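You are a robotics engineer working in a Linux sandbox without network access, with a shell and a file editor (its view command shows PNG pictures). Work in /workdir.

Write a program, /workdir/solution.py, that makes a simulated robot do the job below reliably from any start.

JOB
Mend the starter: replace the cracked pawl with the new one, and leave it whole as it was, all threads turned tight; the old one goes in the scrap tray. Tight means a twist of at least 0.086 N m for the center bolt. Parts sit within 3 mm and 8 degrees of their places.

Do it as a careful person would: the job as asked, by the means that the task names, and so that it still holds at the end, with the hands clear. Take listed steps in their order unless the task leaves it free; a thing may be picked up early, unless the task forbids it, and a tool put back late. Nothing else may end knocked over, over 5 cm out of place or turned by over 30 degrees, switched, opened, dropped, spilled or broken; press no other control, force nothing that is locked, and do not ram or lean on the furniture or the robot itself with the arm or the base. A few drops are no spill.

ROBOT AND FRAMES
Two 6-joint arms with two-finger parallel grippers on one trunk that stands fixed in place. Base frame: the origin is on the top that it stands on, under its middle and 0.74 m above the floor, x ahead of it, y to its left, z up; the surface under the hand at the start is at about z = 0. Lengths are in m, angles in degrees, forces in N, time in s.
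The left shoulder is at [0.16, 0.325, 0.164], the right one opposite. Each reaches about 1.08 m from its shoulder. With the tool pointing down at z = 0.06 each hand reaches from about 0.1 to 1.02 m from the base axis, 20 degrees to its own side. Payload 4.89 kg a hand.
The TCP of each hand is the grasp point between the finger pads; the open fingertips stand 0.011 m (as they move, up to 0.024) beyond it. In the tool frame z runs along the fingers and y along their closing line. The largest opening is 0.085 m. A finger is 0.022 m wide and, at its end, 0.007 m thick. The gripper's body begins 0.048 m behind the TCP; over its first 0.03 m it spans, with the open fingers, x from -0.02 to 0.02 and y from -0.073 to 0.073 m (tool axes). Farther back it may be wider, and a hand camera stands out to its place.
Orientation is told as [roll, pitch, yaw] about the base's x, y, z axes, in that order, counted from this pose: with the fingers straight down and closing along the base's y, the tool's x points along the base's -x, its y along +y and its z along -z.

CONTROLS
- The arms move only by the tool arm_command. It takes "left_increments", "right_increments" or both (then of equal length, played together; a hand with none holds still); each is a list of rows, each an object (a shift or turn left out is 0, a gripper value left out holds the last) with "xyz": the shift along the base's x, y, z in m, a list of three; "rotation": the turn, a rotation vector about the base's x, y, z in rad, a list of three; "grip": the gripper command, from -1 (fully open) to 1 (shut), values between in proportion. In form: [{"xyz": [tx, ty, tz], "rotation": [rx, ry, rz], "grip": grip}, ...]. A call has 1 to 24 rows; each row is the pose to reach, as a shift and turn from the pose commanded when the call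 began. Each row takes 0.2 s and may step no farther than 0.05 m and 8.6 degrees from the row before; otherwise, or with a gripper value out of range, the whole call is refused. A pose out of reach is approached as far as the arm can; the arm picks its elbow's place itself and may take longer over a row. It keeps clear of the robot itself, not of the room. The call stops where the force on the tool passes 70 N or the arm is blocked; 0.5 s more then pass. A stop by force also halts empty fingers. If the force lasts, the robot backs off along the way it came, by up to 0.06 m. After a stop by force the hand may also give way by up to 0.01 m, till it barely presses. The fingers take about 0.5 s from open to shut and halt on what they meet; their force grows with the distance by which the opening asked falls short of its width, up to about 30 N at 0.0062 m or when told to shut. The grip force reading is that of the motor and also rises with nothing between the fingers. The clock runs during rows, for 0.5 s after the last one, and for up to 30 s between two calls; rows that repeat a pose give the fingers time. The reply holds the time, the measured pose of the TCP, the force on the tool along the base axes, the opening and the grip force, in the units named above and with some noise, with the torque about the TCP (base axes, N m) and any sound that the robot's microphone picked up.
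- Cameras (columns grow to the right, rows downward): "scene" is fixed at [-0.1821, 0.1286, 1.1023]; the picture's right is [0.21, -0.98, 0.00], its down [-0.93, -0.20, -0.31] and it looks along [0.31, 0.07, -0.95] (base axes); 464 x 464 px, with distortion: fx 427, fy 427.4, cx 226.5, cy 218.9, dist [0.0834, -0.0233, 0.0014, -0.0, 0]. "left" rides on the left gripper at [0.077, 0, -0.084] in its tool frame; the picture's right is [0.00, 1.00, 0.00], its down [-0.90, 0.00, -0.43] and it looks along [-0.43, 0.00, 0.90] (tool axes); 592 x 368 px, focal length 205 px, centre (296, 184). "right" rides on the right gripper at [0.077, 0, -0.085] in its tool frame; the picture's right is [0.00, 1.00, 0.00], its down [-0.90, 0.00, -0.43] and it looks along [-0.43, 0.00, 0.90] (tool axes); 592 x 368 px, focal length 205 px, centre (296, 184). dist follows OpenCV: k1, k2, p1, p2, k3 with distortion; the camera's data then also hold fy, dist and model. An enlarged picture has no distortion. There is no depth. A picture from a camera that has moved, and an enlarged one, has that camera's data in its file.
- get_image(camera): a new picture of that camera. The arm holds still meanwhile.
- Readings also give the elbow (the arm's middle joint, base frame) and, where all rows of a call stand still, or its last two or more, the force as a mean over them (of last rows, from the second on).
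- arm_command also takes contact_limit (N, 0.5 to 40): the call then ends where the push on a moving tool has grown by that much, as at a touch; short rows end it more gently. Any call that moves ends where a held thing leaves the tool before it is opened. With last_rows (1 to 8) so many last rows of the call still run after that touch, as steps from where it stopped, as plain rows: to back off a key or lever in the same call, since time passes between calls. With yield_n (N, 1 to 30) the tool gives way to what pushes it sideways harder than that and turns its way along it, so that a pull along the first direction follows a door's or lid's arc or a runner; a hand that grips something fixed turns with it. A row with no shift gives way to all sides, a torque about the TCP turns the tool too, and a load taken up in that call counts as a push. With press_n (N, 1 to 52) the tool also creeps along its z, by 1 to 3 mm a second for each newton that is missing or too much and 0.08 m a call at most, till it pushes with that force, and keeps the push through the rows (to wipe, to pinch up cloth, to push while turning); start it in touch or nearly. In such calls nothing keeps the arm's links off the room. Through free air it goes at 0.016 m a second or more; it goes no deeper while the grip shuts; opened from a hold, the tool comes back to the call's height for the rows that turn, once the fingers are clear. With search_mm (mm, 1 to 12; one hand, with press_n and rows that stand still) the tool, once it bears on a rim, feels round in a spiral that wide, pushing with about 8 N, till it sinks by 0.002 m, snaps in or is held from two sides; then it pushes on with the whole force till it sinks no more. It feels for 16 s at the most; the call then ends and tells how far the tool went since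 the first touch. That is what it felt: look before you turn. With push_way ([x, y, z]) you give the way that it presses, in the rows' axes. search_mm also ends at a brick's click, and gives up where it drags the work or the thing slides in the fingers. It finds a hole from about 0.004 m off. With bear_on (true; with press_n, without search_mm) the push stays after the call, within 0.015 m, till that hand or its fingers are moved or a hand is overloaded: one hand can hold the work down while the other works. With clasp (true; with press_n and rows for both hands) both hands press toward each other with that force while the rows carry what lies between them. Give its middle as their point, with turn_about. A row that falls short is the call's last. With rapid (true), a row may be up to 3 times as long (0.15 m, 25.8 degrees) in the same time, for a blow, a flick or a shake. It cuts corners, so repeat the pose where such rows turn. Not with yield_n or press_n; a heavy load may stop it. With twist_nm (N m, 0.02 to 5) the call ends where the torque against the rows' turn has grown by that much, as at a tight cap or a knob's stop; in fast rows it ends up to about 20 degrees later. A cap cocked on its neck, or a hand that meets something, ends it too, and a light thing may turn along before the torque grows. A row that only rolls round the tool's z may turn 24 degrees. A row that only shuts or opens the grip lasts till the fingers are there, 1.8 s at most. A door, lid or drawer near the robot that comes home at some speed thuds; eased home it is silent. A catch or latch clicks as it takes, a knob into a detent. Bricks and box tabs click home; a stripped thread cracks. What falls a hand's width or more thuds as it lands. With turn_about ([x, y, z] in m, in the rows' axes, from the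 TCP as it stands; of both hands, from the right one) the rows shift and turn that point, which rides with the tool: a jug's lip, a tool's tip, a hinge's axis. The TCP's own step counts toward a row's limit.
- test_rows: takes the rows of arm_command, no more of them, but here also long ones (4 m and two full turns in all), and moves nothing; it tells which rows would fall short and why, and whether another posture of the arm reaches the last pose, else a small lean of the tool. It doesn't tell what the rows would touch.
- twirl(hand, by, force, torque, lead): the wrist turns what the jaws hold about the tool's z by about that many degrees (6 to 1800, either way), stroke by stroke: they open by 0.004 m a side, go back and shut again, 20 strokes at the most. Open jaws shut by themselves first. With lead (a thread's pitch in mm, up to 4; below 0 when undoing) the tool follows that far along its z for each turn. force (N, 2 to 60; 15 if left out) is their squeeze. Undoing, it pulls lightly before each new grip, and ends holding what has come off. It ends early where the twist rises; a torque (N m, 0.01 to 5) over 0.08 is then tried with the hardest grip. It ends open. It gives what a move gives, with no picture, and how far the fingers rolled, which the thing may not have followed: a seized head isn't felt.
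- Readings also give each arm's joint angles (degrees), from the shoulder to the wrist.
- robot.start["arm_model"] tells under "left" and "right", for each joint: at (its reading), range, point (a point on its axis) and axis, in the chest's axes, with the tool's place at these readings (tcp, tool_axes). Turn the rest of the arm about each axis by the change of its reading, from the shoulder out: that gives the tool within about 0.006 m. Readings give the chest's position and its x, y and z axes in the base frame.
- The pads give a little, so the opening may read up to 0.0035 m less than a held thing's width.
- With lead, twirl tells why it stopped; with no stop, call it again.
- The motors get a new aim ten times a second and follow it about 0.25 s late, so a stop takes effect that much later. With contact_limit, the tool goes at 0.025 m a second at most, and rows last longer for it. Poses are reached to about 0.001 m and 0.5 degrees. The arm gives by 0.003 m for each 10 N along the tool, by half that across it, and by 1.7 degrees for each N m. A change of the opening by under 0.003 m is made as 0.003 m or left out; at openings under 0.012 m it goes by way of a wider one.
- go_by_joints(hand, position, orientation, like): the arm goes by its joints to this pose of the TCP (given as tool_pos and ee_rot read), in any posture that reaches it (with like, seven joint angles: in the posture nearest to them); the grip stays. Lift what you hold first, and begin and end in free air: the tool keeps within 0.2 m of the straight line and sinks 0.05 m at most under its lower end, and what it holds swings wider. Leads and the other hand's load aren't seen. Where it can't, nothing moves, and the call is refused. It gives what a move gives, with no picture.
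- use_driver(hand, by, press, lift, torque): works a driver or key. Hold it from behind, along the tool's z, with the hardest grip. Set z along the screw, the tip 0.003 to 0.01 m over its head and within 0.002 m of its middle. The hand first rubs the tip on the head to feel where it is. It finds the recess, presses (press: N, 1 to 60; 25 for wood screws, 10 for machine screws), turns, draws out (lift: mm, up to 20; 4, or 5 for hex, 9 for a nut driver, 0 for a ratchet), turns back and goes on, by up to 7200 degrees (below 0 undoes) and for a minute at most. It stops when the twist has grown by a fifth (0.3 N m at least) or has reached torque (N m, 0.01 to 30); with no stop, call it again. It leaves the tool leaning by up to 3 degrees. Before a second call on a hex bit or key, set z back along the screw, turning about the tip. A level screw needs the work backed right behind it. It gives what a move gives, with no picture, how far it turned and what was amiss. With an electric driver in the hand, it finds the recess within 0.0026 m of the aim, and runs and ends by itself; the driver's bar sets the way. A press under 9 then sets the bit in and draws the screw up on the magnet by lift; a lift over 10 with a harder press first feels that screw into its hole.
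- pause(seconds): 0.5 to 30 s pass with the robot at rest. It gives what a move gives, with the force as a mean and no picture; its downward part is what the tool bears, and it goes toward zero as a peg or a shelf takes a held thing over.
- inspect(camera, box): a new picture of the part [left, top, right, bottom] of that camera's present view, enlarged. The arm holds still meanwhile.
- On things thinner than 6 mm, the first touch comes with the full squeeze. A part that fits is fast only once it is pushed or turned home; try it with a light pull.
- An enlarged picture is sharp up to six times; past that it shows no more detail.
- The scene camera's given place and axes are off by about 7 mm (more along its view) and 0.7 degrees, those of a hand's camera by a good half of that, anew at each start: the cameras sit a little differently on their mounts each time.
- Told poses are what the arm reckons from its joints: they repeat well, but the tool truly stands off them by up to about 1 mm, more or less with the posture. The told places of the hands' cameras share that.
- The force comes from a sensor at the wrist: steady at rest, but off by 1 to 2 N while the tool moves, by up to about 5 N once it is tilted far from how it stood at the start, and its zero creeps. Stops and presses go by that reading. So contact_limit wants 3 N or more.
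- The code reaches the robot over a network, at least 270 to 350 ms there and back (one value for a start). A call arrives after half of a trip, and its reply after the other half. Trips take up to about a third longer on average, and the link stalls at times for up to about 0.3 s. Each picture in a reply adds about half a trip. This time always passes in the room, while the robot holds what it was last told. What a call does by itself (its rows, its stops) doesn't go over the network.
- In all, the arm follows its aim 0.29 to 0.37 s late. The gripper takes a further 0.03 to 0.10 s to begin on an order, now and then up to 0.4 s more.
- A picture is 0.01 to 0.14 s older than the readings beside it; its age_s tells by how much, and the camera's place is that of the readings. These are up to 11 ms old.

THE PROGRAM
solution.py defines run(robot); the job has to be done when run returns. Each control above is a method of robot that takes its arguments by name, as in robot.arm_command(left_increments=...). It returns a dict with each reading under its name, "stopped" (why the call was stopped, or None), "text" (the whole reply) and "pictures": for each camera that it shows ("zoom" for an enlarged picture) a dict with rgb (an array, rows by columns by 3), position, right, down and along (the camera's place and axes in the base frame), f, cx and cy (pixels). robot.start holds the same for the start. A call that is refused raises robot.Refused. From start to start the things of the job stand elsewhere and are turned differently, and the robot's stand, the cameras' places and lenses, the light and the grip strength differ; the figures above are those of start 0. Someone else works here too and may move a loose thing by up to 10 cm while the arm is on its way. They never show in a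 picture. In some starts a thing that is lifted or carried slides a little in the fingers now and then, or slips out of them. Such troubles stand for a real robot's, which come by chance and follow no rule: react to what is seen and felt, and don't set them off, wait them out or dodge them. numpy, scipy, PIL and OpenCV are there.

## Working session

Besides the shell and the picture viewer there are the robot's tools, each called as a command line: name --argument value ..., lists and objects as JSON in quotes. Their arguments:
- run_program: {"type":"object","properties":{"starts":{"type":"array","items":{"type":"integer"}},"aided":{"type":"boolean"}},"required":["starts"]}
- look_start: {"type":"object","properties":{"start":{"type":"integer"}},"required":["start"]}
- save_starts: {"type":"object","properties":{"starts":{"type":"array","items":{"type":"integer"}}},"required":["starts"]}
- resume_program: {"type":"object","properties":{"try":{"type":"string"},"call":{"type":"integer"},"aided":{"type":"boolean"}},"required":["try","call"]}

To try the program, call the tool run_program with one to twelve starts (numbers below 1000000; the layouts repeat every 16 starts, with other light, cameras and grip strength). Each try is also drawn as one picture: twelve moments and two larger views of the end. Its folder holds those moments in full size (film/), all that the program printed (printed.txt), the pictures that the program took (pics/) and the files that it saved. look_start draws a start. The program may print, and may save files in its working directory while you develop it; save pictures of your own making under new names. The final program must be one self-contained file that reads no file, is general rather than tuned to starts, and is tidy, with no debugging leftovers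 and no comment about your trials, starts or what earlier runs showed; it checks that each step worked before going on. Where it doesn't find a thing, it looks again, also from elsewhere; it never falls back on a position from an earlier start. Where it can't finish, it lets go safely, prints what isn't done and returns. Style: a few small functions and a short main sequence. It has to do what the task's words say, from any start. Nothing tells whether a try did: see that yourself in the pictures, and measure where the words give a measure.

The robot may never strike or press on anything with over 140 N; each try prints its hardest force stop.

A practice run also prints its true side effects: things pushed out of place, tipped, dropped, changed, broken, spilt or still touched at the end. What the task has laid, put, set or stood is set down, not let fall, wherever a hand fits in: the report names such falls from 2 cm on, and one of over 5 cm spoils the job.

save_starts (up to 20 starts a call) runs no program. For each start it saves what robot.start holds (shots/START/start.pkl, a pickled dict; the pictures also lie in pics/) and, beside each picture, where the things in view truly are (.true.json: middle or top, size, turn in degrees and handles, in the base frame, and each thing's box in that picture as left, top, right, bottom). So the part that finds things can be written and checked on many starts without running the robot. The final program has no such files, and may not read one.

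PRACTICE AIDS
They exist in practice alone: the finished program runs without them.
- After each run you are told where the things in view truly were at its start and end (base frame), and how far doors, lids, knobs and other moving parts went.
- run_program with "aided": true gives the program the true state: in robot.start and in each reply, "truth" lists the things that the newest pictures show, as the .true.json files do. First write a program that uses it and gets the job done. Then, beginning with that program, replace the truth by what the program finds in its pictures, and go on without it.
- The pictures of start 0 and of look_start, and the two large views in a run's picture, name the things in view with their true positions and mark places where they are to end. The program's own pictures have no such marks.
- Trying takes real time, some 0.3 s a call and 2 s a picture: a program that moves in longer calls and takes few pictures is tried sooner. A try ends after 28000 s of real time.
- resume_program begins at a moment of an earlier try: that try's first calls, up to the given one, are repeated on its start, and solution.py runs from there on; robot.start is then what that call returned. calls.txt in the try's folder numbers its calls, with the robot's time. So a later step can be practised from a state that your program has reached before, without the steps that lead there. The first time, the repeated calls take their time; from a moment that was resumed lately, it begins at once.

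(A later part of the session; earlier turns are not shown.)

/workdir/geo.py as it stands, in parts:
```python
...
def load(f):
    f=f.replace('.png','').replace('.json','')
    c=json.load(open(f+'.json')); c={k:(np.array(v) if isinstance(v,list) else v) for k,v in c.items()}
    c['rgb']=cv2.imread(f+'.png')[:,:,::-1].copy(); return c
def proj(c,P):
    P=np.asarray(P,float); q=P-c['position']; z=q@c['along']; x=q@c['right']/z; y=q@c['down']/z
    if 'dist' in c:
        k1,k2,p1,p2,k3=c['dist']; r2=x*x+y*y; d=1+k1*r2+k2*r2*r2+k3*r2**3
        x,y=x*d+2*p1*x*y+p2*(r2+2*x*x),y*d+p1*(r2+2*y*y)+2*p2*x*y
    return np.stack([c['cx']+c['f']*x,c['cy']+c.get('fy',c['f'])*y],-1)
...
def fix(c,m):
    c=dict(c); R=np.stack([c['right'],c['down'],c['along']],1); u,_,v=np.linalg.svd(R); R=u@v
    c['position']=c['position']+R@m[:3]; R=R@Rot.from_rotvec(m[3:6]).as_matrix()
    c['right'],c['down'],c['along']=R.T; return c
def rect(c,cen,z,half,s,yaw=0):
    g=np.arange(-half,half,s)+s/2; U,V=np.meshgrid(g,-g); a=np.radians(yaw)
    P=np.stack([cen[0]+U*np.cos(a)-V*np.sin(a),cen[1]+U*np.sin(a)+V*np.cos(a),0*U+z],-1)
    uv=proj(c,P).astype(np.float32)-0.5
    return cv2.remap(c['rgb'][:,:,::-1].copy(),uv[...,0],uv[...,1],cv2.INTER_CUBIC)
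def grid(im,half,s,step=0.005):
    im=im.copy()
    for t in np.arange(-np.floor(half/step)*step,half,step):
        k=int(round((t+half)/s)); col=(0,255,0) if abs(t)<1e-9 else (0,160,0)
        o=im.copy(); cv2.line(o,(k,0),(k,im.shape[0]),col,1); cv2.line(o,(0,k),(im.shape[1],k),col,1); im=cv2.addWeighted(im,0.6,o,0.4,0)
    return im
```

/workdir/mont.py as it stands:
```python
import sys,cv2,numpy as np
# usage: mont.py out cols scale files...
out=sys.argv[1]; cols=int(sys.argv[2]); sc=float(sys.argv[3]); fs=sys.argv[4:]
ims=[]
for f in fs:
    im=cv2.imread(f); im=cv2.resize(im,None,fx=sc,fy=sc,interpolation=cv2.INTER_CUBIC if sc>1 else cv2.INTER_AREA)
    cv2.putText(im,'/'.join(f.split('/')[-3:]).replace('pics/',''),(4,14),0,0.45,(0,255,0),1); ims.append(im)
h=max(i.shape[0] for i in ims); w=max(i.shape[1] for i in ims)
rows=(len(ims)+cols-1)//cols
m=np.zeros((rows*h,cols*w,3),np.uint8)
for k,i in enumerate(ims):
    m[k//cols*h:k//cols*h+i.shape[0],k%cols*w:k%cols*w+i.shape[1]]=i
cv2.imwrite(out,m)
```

run_program --starts '[8]' --aided true

```text
start 8: the program ran to its end; ended at 49 s after 26 calls; force stops 0; side effects: none; picture: runs/015_start8/film.png
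truly, at the start (base frame, m): recoil starter middle [0.173, 0.022, 0.027], turned -84.0 degrees; new pawl middle [0.136, -0.173, 0.006], turned -123.0 degrees; starter pawl middle [0.182, 0.029, 0.032], turned 96.0 degrees; friction plate middle [0.157, 0.021, 0.044], turned -84.0 degrees; spacer washer middle [0.157, 0.021, 0.054], turned -84.0 degrees; center bolt middle [0.157, 0.021, 0.053], turned -84.0 degrees; cracked pawl middle [0.132, 0.013, 0.032], turned -84.0 degrees; scrap top [0.009, -0.192, 0.004], turned -89.0 degrees; recoil starter leaflet middle [0.432, 0.106, 0.133], turned -88.0 degrees
truly, at the end (base frame, m): recoil starter middle [0.173, 0.022, 0.027], turned -84.0 degrees; new pawl middle [0.136, -0.173, 0.006], turned -123.0 degrees; starter pawl middle [0.182, 0.029, 0.032], turned 96.0 degrees; friction plate middle [0.157, 0.021, 0.044], turned -84.0 degrees; spacer washer middle [0.157, 0.021, 0.054], turned -84.0 degrees; center bolt middle [0.157, 0.021, 0.053], turned -84.0 degrees; cracked pawl middle [0.132, 0.013, 0.032], turned -84.0 degrees; recoil starter leaflet middle [0.432, 0.106, 0.133], turned -88.0 degrees; scrap tray middle [0.009, -0.192, 0.015], turned -89.0 degrees
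 t 45.9 [ 0.2595 -0.4394  0.2642] [-0.1  0.4 68. ] F [0.4 0.2 0.1] T [-0.03  0.05  0.  ] w 0.0452 gf 0.1 q [ -47.1  -52.     0.   130.2   78.5   90.3 -115.1] STOP None
 t 47.9 [0.2001 0.0601 0.1101] [  0. -35. -90.] F [-1.2 -0.8  0.5] T [ 0.12 -0.16  0.1 ] w 0.0852 gf 0.1 q [ 26.9 -18.7   0.  156.  154.9  59.3 -58.2] STOP None
```

```bash
cd /workdir; d=$(ls -d runs/* | tail -1); echo $d; python3 mont.py m.png 3 1.0 $(ls $d/pics/*.png | tail -n 9)
```

```text
runs/015_start8
```

View /workdir/m.png

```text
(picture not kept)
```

```bash
cd /workdir; cat > t1.py <<'E'
from geo import *
m=np.load('mount8.npy')
V={k:fix(load(f'runs/015_start8/pics/{k}_zoom'),m) for k in ('006','009','011','014','016')}
# ear holes picked by eye: bottom ear, left ear, right ear (starter frame)
obs={'006':[None,(431,221),(183,246)],'009':[(131,193),(355,18),(357,285)],'011':[(311,321),(154,134),(436,104)],'014':[(151,65),(441,113),(263,287)],'016':[(201,286),(224,36),(429,213)]}
for e in range(3):
    r=least_squares(lambda p:np.concatenate([proj(V[k],p)-(np.array(o[e])+.5) for k,o in obs.items() if o[e]]),[0.15,0.02,0.03],x_scale=1e-3); print(r.x.round(4),r.fun.std().round(2))
    if e==0: P=[]
    P.append(r.x)
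P=np.array(P); cen=P.mean(0); print(cen,np.linalg.norm(P-cen,axis=1),np.degrees(np.arctan2(*(P-cen)[:,1::-1].T))+84)
a=rect(V['009'],cen,cen[2],0.125,0.0003,-84); b=rect(V['006'],cen,0.0405,0.04,0.000096,-84)
a=grid(a,0.125,0.0003,0.01); b=grid(b,0.04,0.000096); n=min(len(a),len(b))
cv2.imwrite('m.png',np.hstack([a[:n],b[:n]]))
E
python3 t1.py
```

```text
[0.0797 0.0135 0.0297] 0.22
[0.1882 0.0907 0.0288] 0.65
[ 0.2009 -0.0423  0.0288] 0.52
[0.15628059 0.02062227 0.02910474] [0.07691309 0.0770172  0.0771819 ] [-90.69590674 149.4911354   29.3297449 ]
```

View /workdir/m.png

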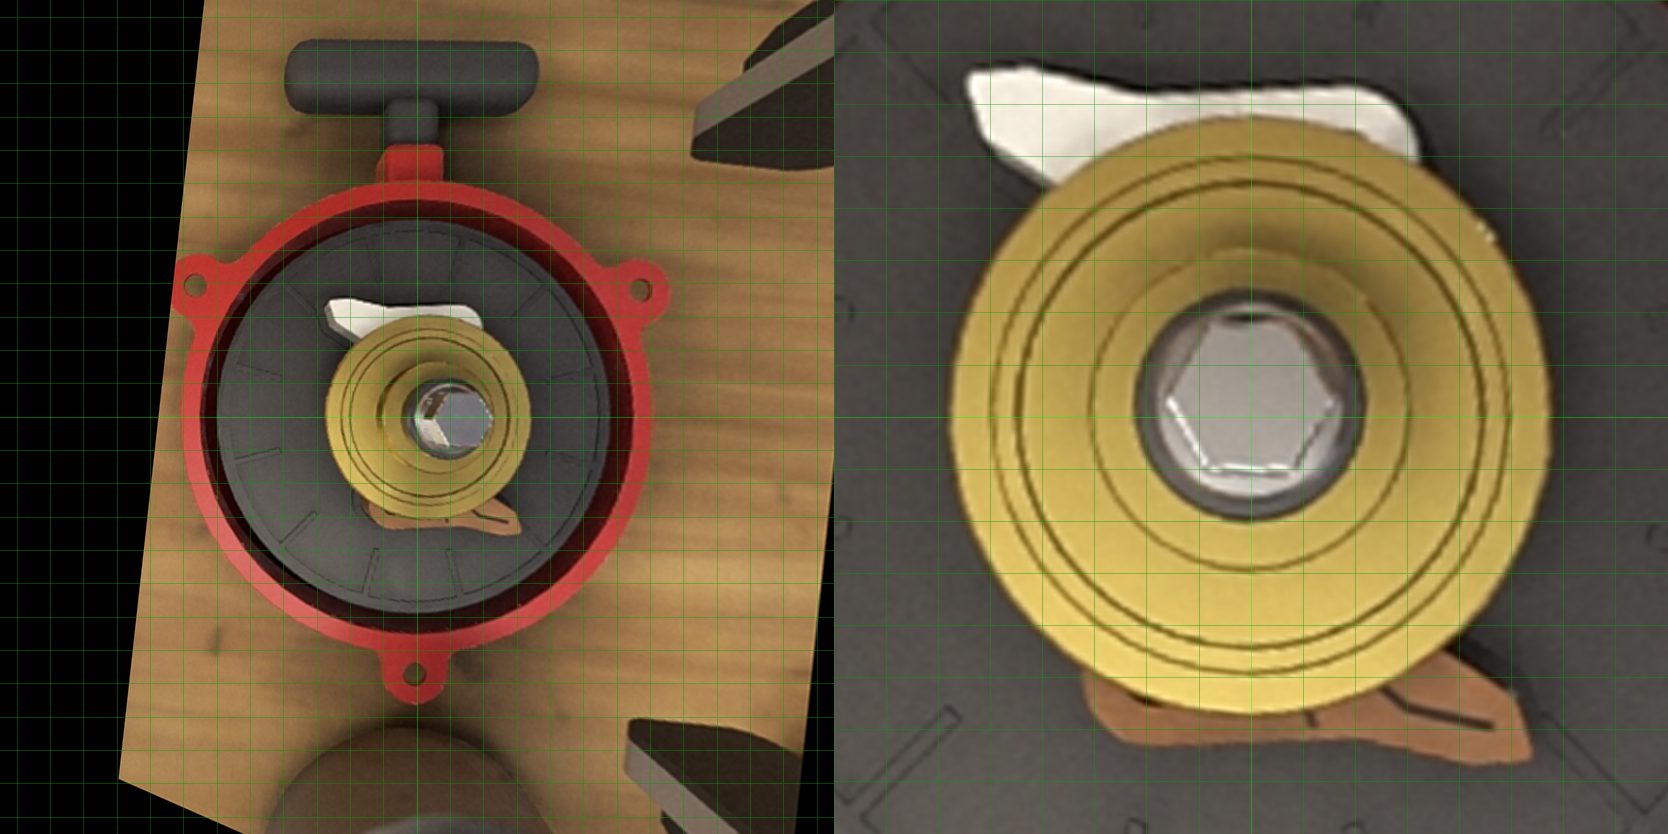

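```bash
cd /workdir; ls; cat lib0.py; cat geo.py; cat mont.py; ls runs; ls shots/0 shots/0/pics
```

```text
e1.py
geo.py
lib0.py
m.png
m_scene.png
mont.py
mount8.npy
pics
runs
shots
solution.py
start0
t1.py
import numpy as np, cv2, json
from scipy.spatial.transform import Rotation as Rot
DOWN=np.diag([-1.,1,-1])
def down(yaw): return Rot.from_euler('z',yaw,degrees=True).as_matrix()@DOWN
class Arm:
    def __init__(s,robot,side):
        s.robot=robot; s.side=side; s.r=robot.start
        if side+'_tool_pos' not in s.r: s.r=robot.pause(seconds=0.5)
    def get(s,k): return np.array(s.r[s.side+'_'+k])
    @property
    def pos(s): return s.get('tool_pos')
    @property
    def R(s): return Rot.from_euler('xyz',s.get('ee_rot'),degrees=True).as_matrix()@DOWN
    @property
    def yaw(s): return s.get('ee_rot')[2]
    def show(s,tag=''):
        print(tag,'t',s.r['clock'],s.pos,s.get('ee_rot'),'F',s.get('force'),'T',s.get('torque'),'w',s.get('gripper_width'),'gf',s.get('grip_force'),'q',s.get('joint angles'),'STOP',str(s.r['stopped'])[:150])
        extra=[l for l in s.r['text'].split('\n') if not l.startswith(('left_','right_','chest','clock')) and 'allow a turn' not in l and not l.startswith('stopped')]
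        if extra: print('    >>',extra)
    def cmd(s,rows,**k):
        s.r=s.robot.arm_command(**{s.side+'_increments':rows},**k); return s.r
    def rows(s,pos,yaw=None,step=0.04,grip=None,R=None):
        d=np.array(pos)-s.pos
        if R is None: R=s.R if yaw is None else down(yaw)
        rv=Rot.from_matrix(R@s.R.T).as_rotvec()
        if yaw is None and R is None: rv=rv*0
        n=int(max(1,np.ceil(np.linalg.norm(d)/step),np.ceil(np.degrees(np.linalg.norm(rv))/8.3)))
        rows=[{'xyz':list(d*i/n),'rotation':list(rv*i/n)} for i in range(1,n+1)]
        if grip is not None:
            for r in rows: r['grip']=grip
        return rows
    def move(s,pos,yaw=None,step=0.04,grip=None,R=None,**k):
        while True:
            rows=s.rows(pos,yaw,step,grip,R)
            s.cmd(rows[:24],**k)
            if len(rows)<=24 or s.r['stopped']: return s.r
    def grip(s,width):
        g=float(np.clip(1-2*width/0.085,-1,1)); return s.cmd([{'grip':g}])
    def zoom(s,p,half):
        c=s.pos+s.R@np.array([0.077,0,-0.084]); q=s.R.T@(np.array(p)-c)
        x,y,z=q[1],q@np.array([-0.903,0,-0.43]),q@np.array([-0.43,0,0.903])
        u,v=296+204.7*x/z,184+204.7*y/z; h=max(204.7*half/z,30.7); w=h*592/368
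        u=np.clip(u,w,592-w); v=np.clip(v,h,368-h)
        return s.robot.inspect(camera=s.side,box=[float(u-w),float(v-h),float(u+w),float(v+h)])['pictures']['zoom']
def truth(r,name):
    for t in r.get('truth',[]):
        if t['name']==name: return t
def tr(r,*names):
    for n in names:
        t=truth(r,n)
        if t: print('     ',n,t['centre'],t['yaw'],t['tilt'],t['foot_top_z'])
import json,cv2,numpy as np,pickle
def load(f):
    f=f.replace('.png','').replace('.json','')
    c=json.load(open(f+'.json')); c={k:(np.array(v) if isinstance(v,list) else v) for k,v in c.items()}
    c['rgb']=cv2.imread(f+'.png')[:,:,::-1].copy(); return c
def proj(c,P):
    P=np.asarray(P,float); q=P-c['position']; z=q@c['along']; x=q@c['right']/z; y=q@c['down']/z
    if 'dist' in c:
        k1,k2,p1,p2,k3=c['dist']; r2=x*x+y*y; d=1+k1*r2+k2*r2*r2+k3*r2**3
        x,y=x*d+2*p1*x*y+p2*(r2+2*x*x),y*d+p1*(r2+2*y*y)+2*p2*x*y
    return np.stack([c['cx']+c['f']*x,c['cy']+c.get('fy',c['f'])*y],-1)
def ray(c,uv):
    uv=np.asarray(uv,float); x=(uv[...,0]-c['cx'])/c['f']; y=(uv[...,1]-c['cy'])/c.get('fy',c['f'])
    return x[...,None]*c['right']+y[...,None]*c['down']+c['along']
def hit(c,uv,z):
    d=ray(c,uv); return c['position']+d*((z-c['position'][2])/d[...,2])[...,None]
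from scipy.spatial.transform import Rotation as Rot
from scipy.optimize import least_squares
def fix(c,m):
    c=dict(c); R=np.stack([c['right'],c['down'],c['along']],1); u,_,v=np.linalg.svd(R); R=u@v
    c['position']=c['position']+R@m[:3]; R=R@Rot.from_rotvec(m[3:6]).as_matrix()
    c['right'],c['down'],c['along']=R.T; return c
def rect(c,cen,z,half,s,yaw=0):
    g=np.arange(-half,half,s)+s/2; U,V=np.meshgrid(g,-g); a=np.radians(yaw)
    P=np.stack([cen[0]+U*np.cos(a)-V*np.sin(a),cen[1]+U*np.sin(a)+V*np.cos(a),0*U+z],-1)
    uv=proj(c,P).astype(np.float32)-0.5
    return cv2.remap(c['rgb'][:,:,::-1].copy(),uv[...,0],uv[...,1],cv2.INTER_CUBIC)
def grid(im,half,s,step=0.005):
    im=im.copy()
    for t in np.arange(-np.floor(half/step)*step,half,step):
        k=int(round((t+half)/s)); col=(0,255,0) if abs(t)<1e-9 else (0,160,0)
        o=im.copy(); cv2.line(o,(k,0),(k,im.shape[0]),col,1); cv2.line(o,(0,k),(im.shape[1],k),col,1); im=cv2.addWeighted(im,0.6,o,0.4,0)
    return im
import sys,cv2,numpy as np
# usage: mont.py out cols scale files...
out=sys.argv[1]; cols=int(sys.argv[2]); sc=float(sys.argv[3]); fs=sys.argv[4:]
ims=[]
for f in fs:
    im=cv2.imread(f); im=cv2.resize(im,None,fx=sc,fy=sc,interpolation=cv2.INTER_CUBIC if sc>1 else cv2.INTER_AREA)
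    cv2.putText(im,'/'.join(f.split('/')[-3:]).replace('pics/',''),(4,14),0,0.45,(0,255,0),1); ims.append(im)
h=max(i.shape[0] for i in ims); w=max(i.shape[1] for i in ims)
rows=(len(ims)+cols-1)//cols
m=np.zeros((rows*h,cols*w,3),np.uint8)
for k,i in enumerate(ims):
    m[k//cols*h:k//cols*h+i.shape[0],k%cols*w:k%cols*w+i.shape[1]]=i
cv2.imwrite(out,m)
002_start8
003_start8
004_start8
005_start8
007_start8
008_start11
008_start13
008_start14
008_start18
008_start19
008_start2
008_start23
008_start25
008_start27
008_start3
008_start7
008_start9
009_start8
010_start8
011_start8
012_start19
013_start19
014_start8
015_start8
shots/0:
pics
start.pkl

shots/0/pics:
000_left.json
000_left.png
000_left.true.json
000_right.json
000_right.png
000_right.true.json
000_scene.json
000_scene.png
000_scene.true.json
```

```bash
cd /workdir; cat e1.py; cat shots/8/pics/*scene.true.json | head -150; cat shots/8/pics/*left.json
```

```text
def run(robot):
    a=Arm(robot,'left'); o=Arm(robot,'right'); b=np.array([0.157,0.021,0])
    o.move([0.3,-0.3,0.33],0); o.move([0.3,-0.62,0.33],-30)
    a.move([0.25,0.1,0.3],0)
    for yaw,z,off in [(0,0.2,0.06),(-90,0.13,0.02),(-180,0.13,0.02),(-45,0.12,0.0),(-135,0.12,0)]:
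        a.move(b+[0,0,z]+off*np.array([np.cos(np.radians(yaw)),np.sin(np.radians(yaw)),0]),yaw)
        a.zoom(b+[0.01,0,0.03],0.095)
    a.move([0.15,-0.15,0.2],-150); a.zoom([0.009,-0.192,0.02],0.08)
    a.move([0.2,0,0.3],-180); robot.get_image(camera='left')
    a.move([0.2,0,0.3],-90); a.move([0.2,0,0.3],0); robot.get_image(camera='left')
    a.move([0.2,0.1,0.2],-90)
    o.move([0.25,-0.4,0.25],90); o.move([0.2,-0.15,0.07],90); o.grip(0.045); o.show()
    a.r=o.r
    a.move([0.2,0.06,0.11],R=Rot.from_euler('x',-35,degrees=True).as_matrix()@down(-90)); a.show()
    a.zoom([0.2,-0.15,0.09],0.06)
{"time_s": 0.0, "things": [{"name": "recoil starter", "centre": [0.173, 0.022, 0.027], "size": [0.151, 0.203, 0.054], "yaw": -84.0, "tilt": 0, "foot_top_z": [0.0, 0.054], "box": [170, 205, 254, 308]}, {"name": "new pawl", "centre": [0.136, -0.173, 0.006], "size": [0.044, 0.016, 0.012], "yaw": -123.0, "tilt": 0, "foot_top_z": [0.0, 0.012], "box": [311, 268, 332, 286]}, {"name": "starter pawl", "centre": [0.182, 0.029, 0.032], "size": [0.044, 0.016, 0.012], "yaw": 96.0, "tilt": 0, "foot_top_z": [0.026, 0.038], "box": [196, 248, 221, 257]}, {"name": "friction plate", "centre": [0.157, 0.021, 0.044], "size": [0.058, 0.058, 0.012], "yaw": -84.0, "tilt": 0, "foot_top_z": [0.038, 0.05], "box": [198, 251, 231, 283]}, {"name": "spacer washer", "centre": [0.157, 0.021, 0.054], "size": [0.021, 0.021, 0.008], "yaw": -84.0, "tilt": 0, "foot_top_z": [0.05, 0.057], "box": [208, 258, 220, 271]}, {"name": "center bolt", "centre": [0.157, 0.021, 0.053], "size": [0.018, 0.018, 0.028], "yaw": -84.0, "tilt": 0, "foot_top_z": [0.039, 0.067], "box": [209, 259, 219, 269]}, {"name": "cracked pawl", "centre": [0.132, 0.013, 0.032], "size": [0.044, 0.016, 0.012], "yaw": -84.0, "tilt": 0, "foot_top_z":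 [0.026, 0.038], "box": [207, 278, 232, 286]}, {"name": "scrap", "top": [0.009, -0.192, 0.004], "size": [0.124, 0.094], "yaw": -89.0}, {"name": "recoil starter leaflet", "centre": [0.432, 0.106, 0.133], "size": [0.42, 0.193, 0.265], "yaw": -88.0, "tilt": 0, "foot_top_z": [0.0, 0.265], "box": [9, 18, 279, 191]}]}{"position": [0.3817, 0.1204, 0.4026], "right": [0.0021, 1.0, -0.0004], "down": [0.9027, -0.0017, 0.4303], "along": [0.4303, -0.0012, -0.9027], "f": 204.7, "cx": 296.0, "cy": 184.0, "age_s": 0.035}
```

```bash
cd /workdir; ls runs/015_start8/pics runs/009_start8/pics | grep png | tr '\n' ' '; python mont.py m.png 3 1 runs/015_start8/pics/*.png
```

```text
054_zoom.png 058_zoom.png 061_zoom.png 068_zoom.png 071_zoom.png 073_zoom.png 075_zoom.png 078_zoom.png 080_zoom.png 082_zoom.png 084_zoom.png 000_left.png 000_right.png 000_scene.png 006_zoom.png 009_zoom.png 011_zoom.png 014_zoom.png 016_zoom.png 019_zoom.png 021_left.png 025_left.png 033_zoom.png 
```

View /workdir/m.png

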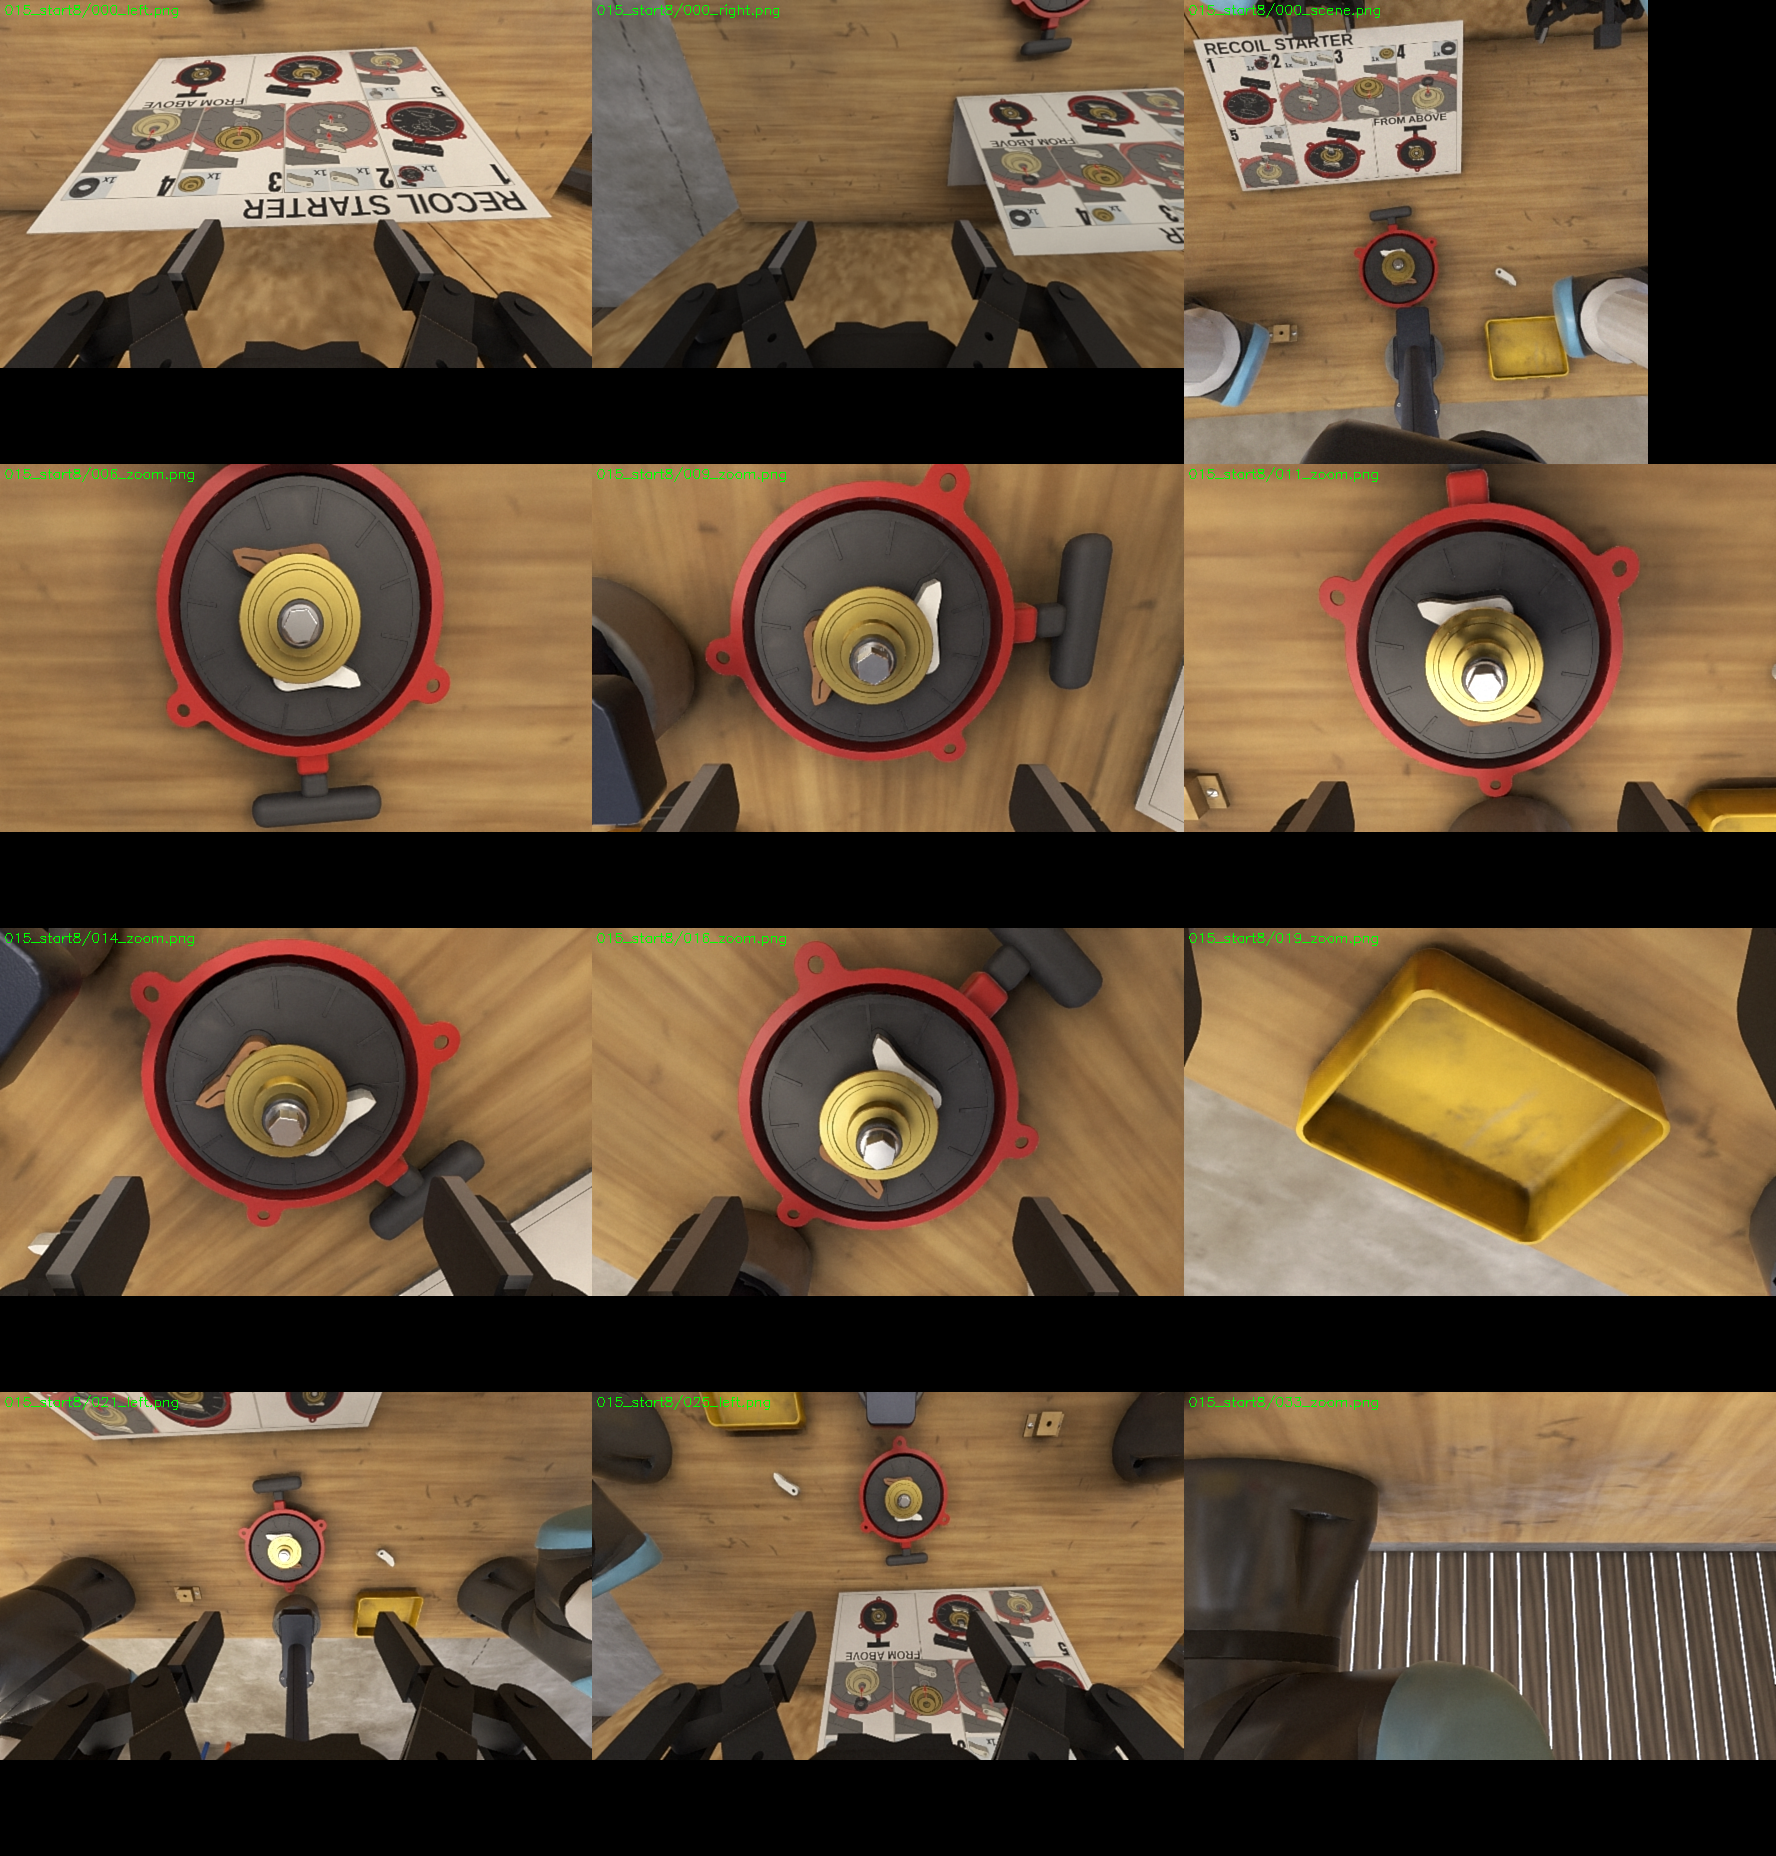

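```bash
cd /workdir; python mont.py m.png 4 1 $(for i in $(seq 0 15); do echo shots/$i/pics/000_scene.png; done); python mont.py m2.png 4 1 runs/009_start8/pics/*zoom.png
```

```text
(no output)
```

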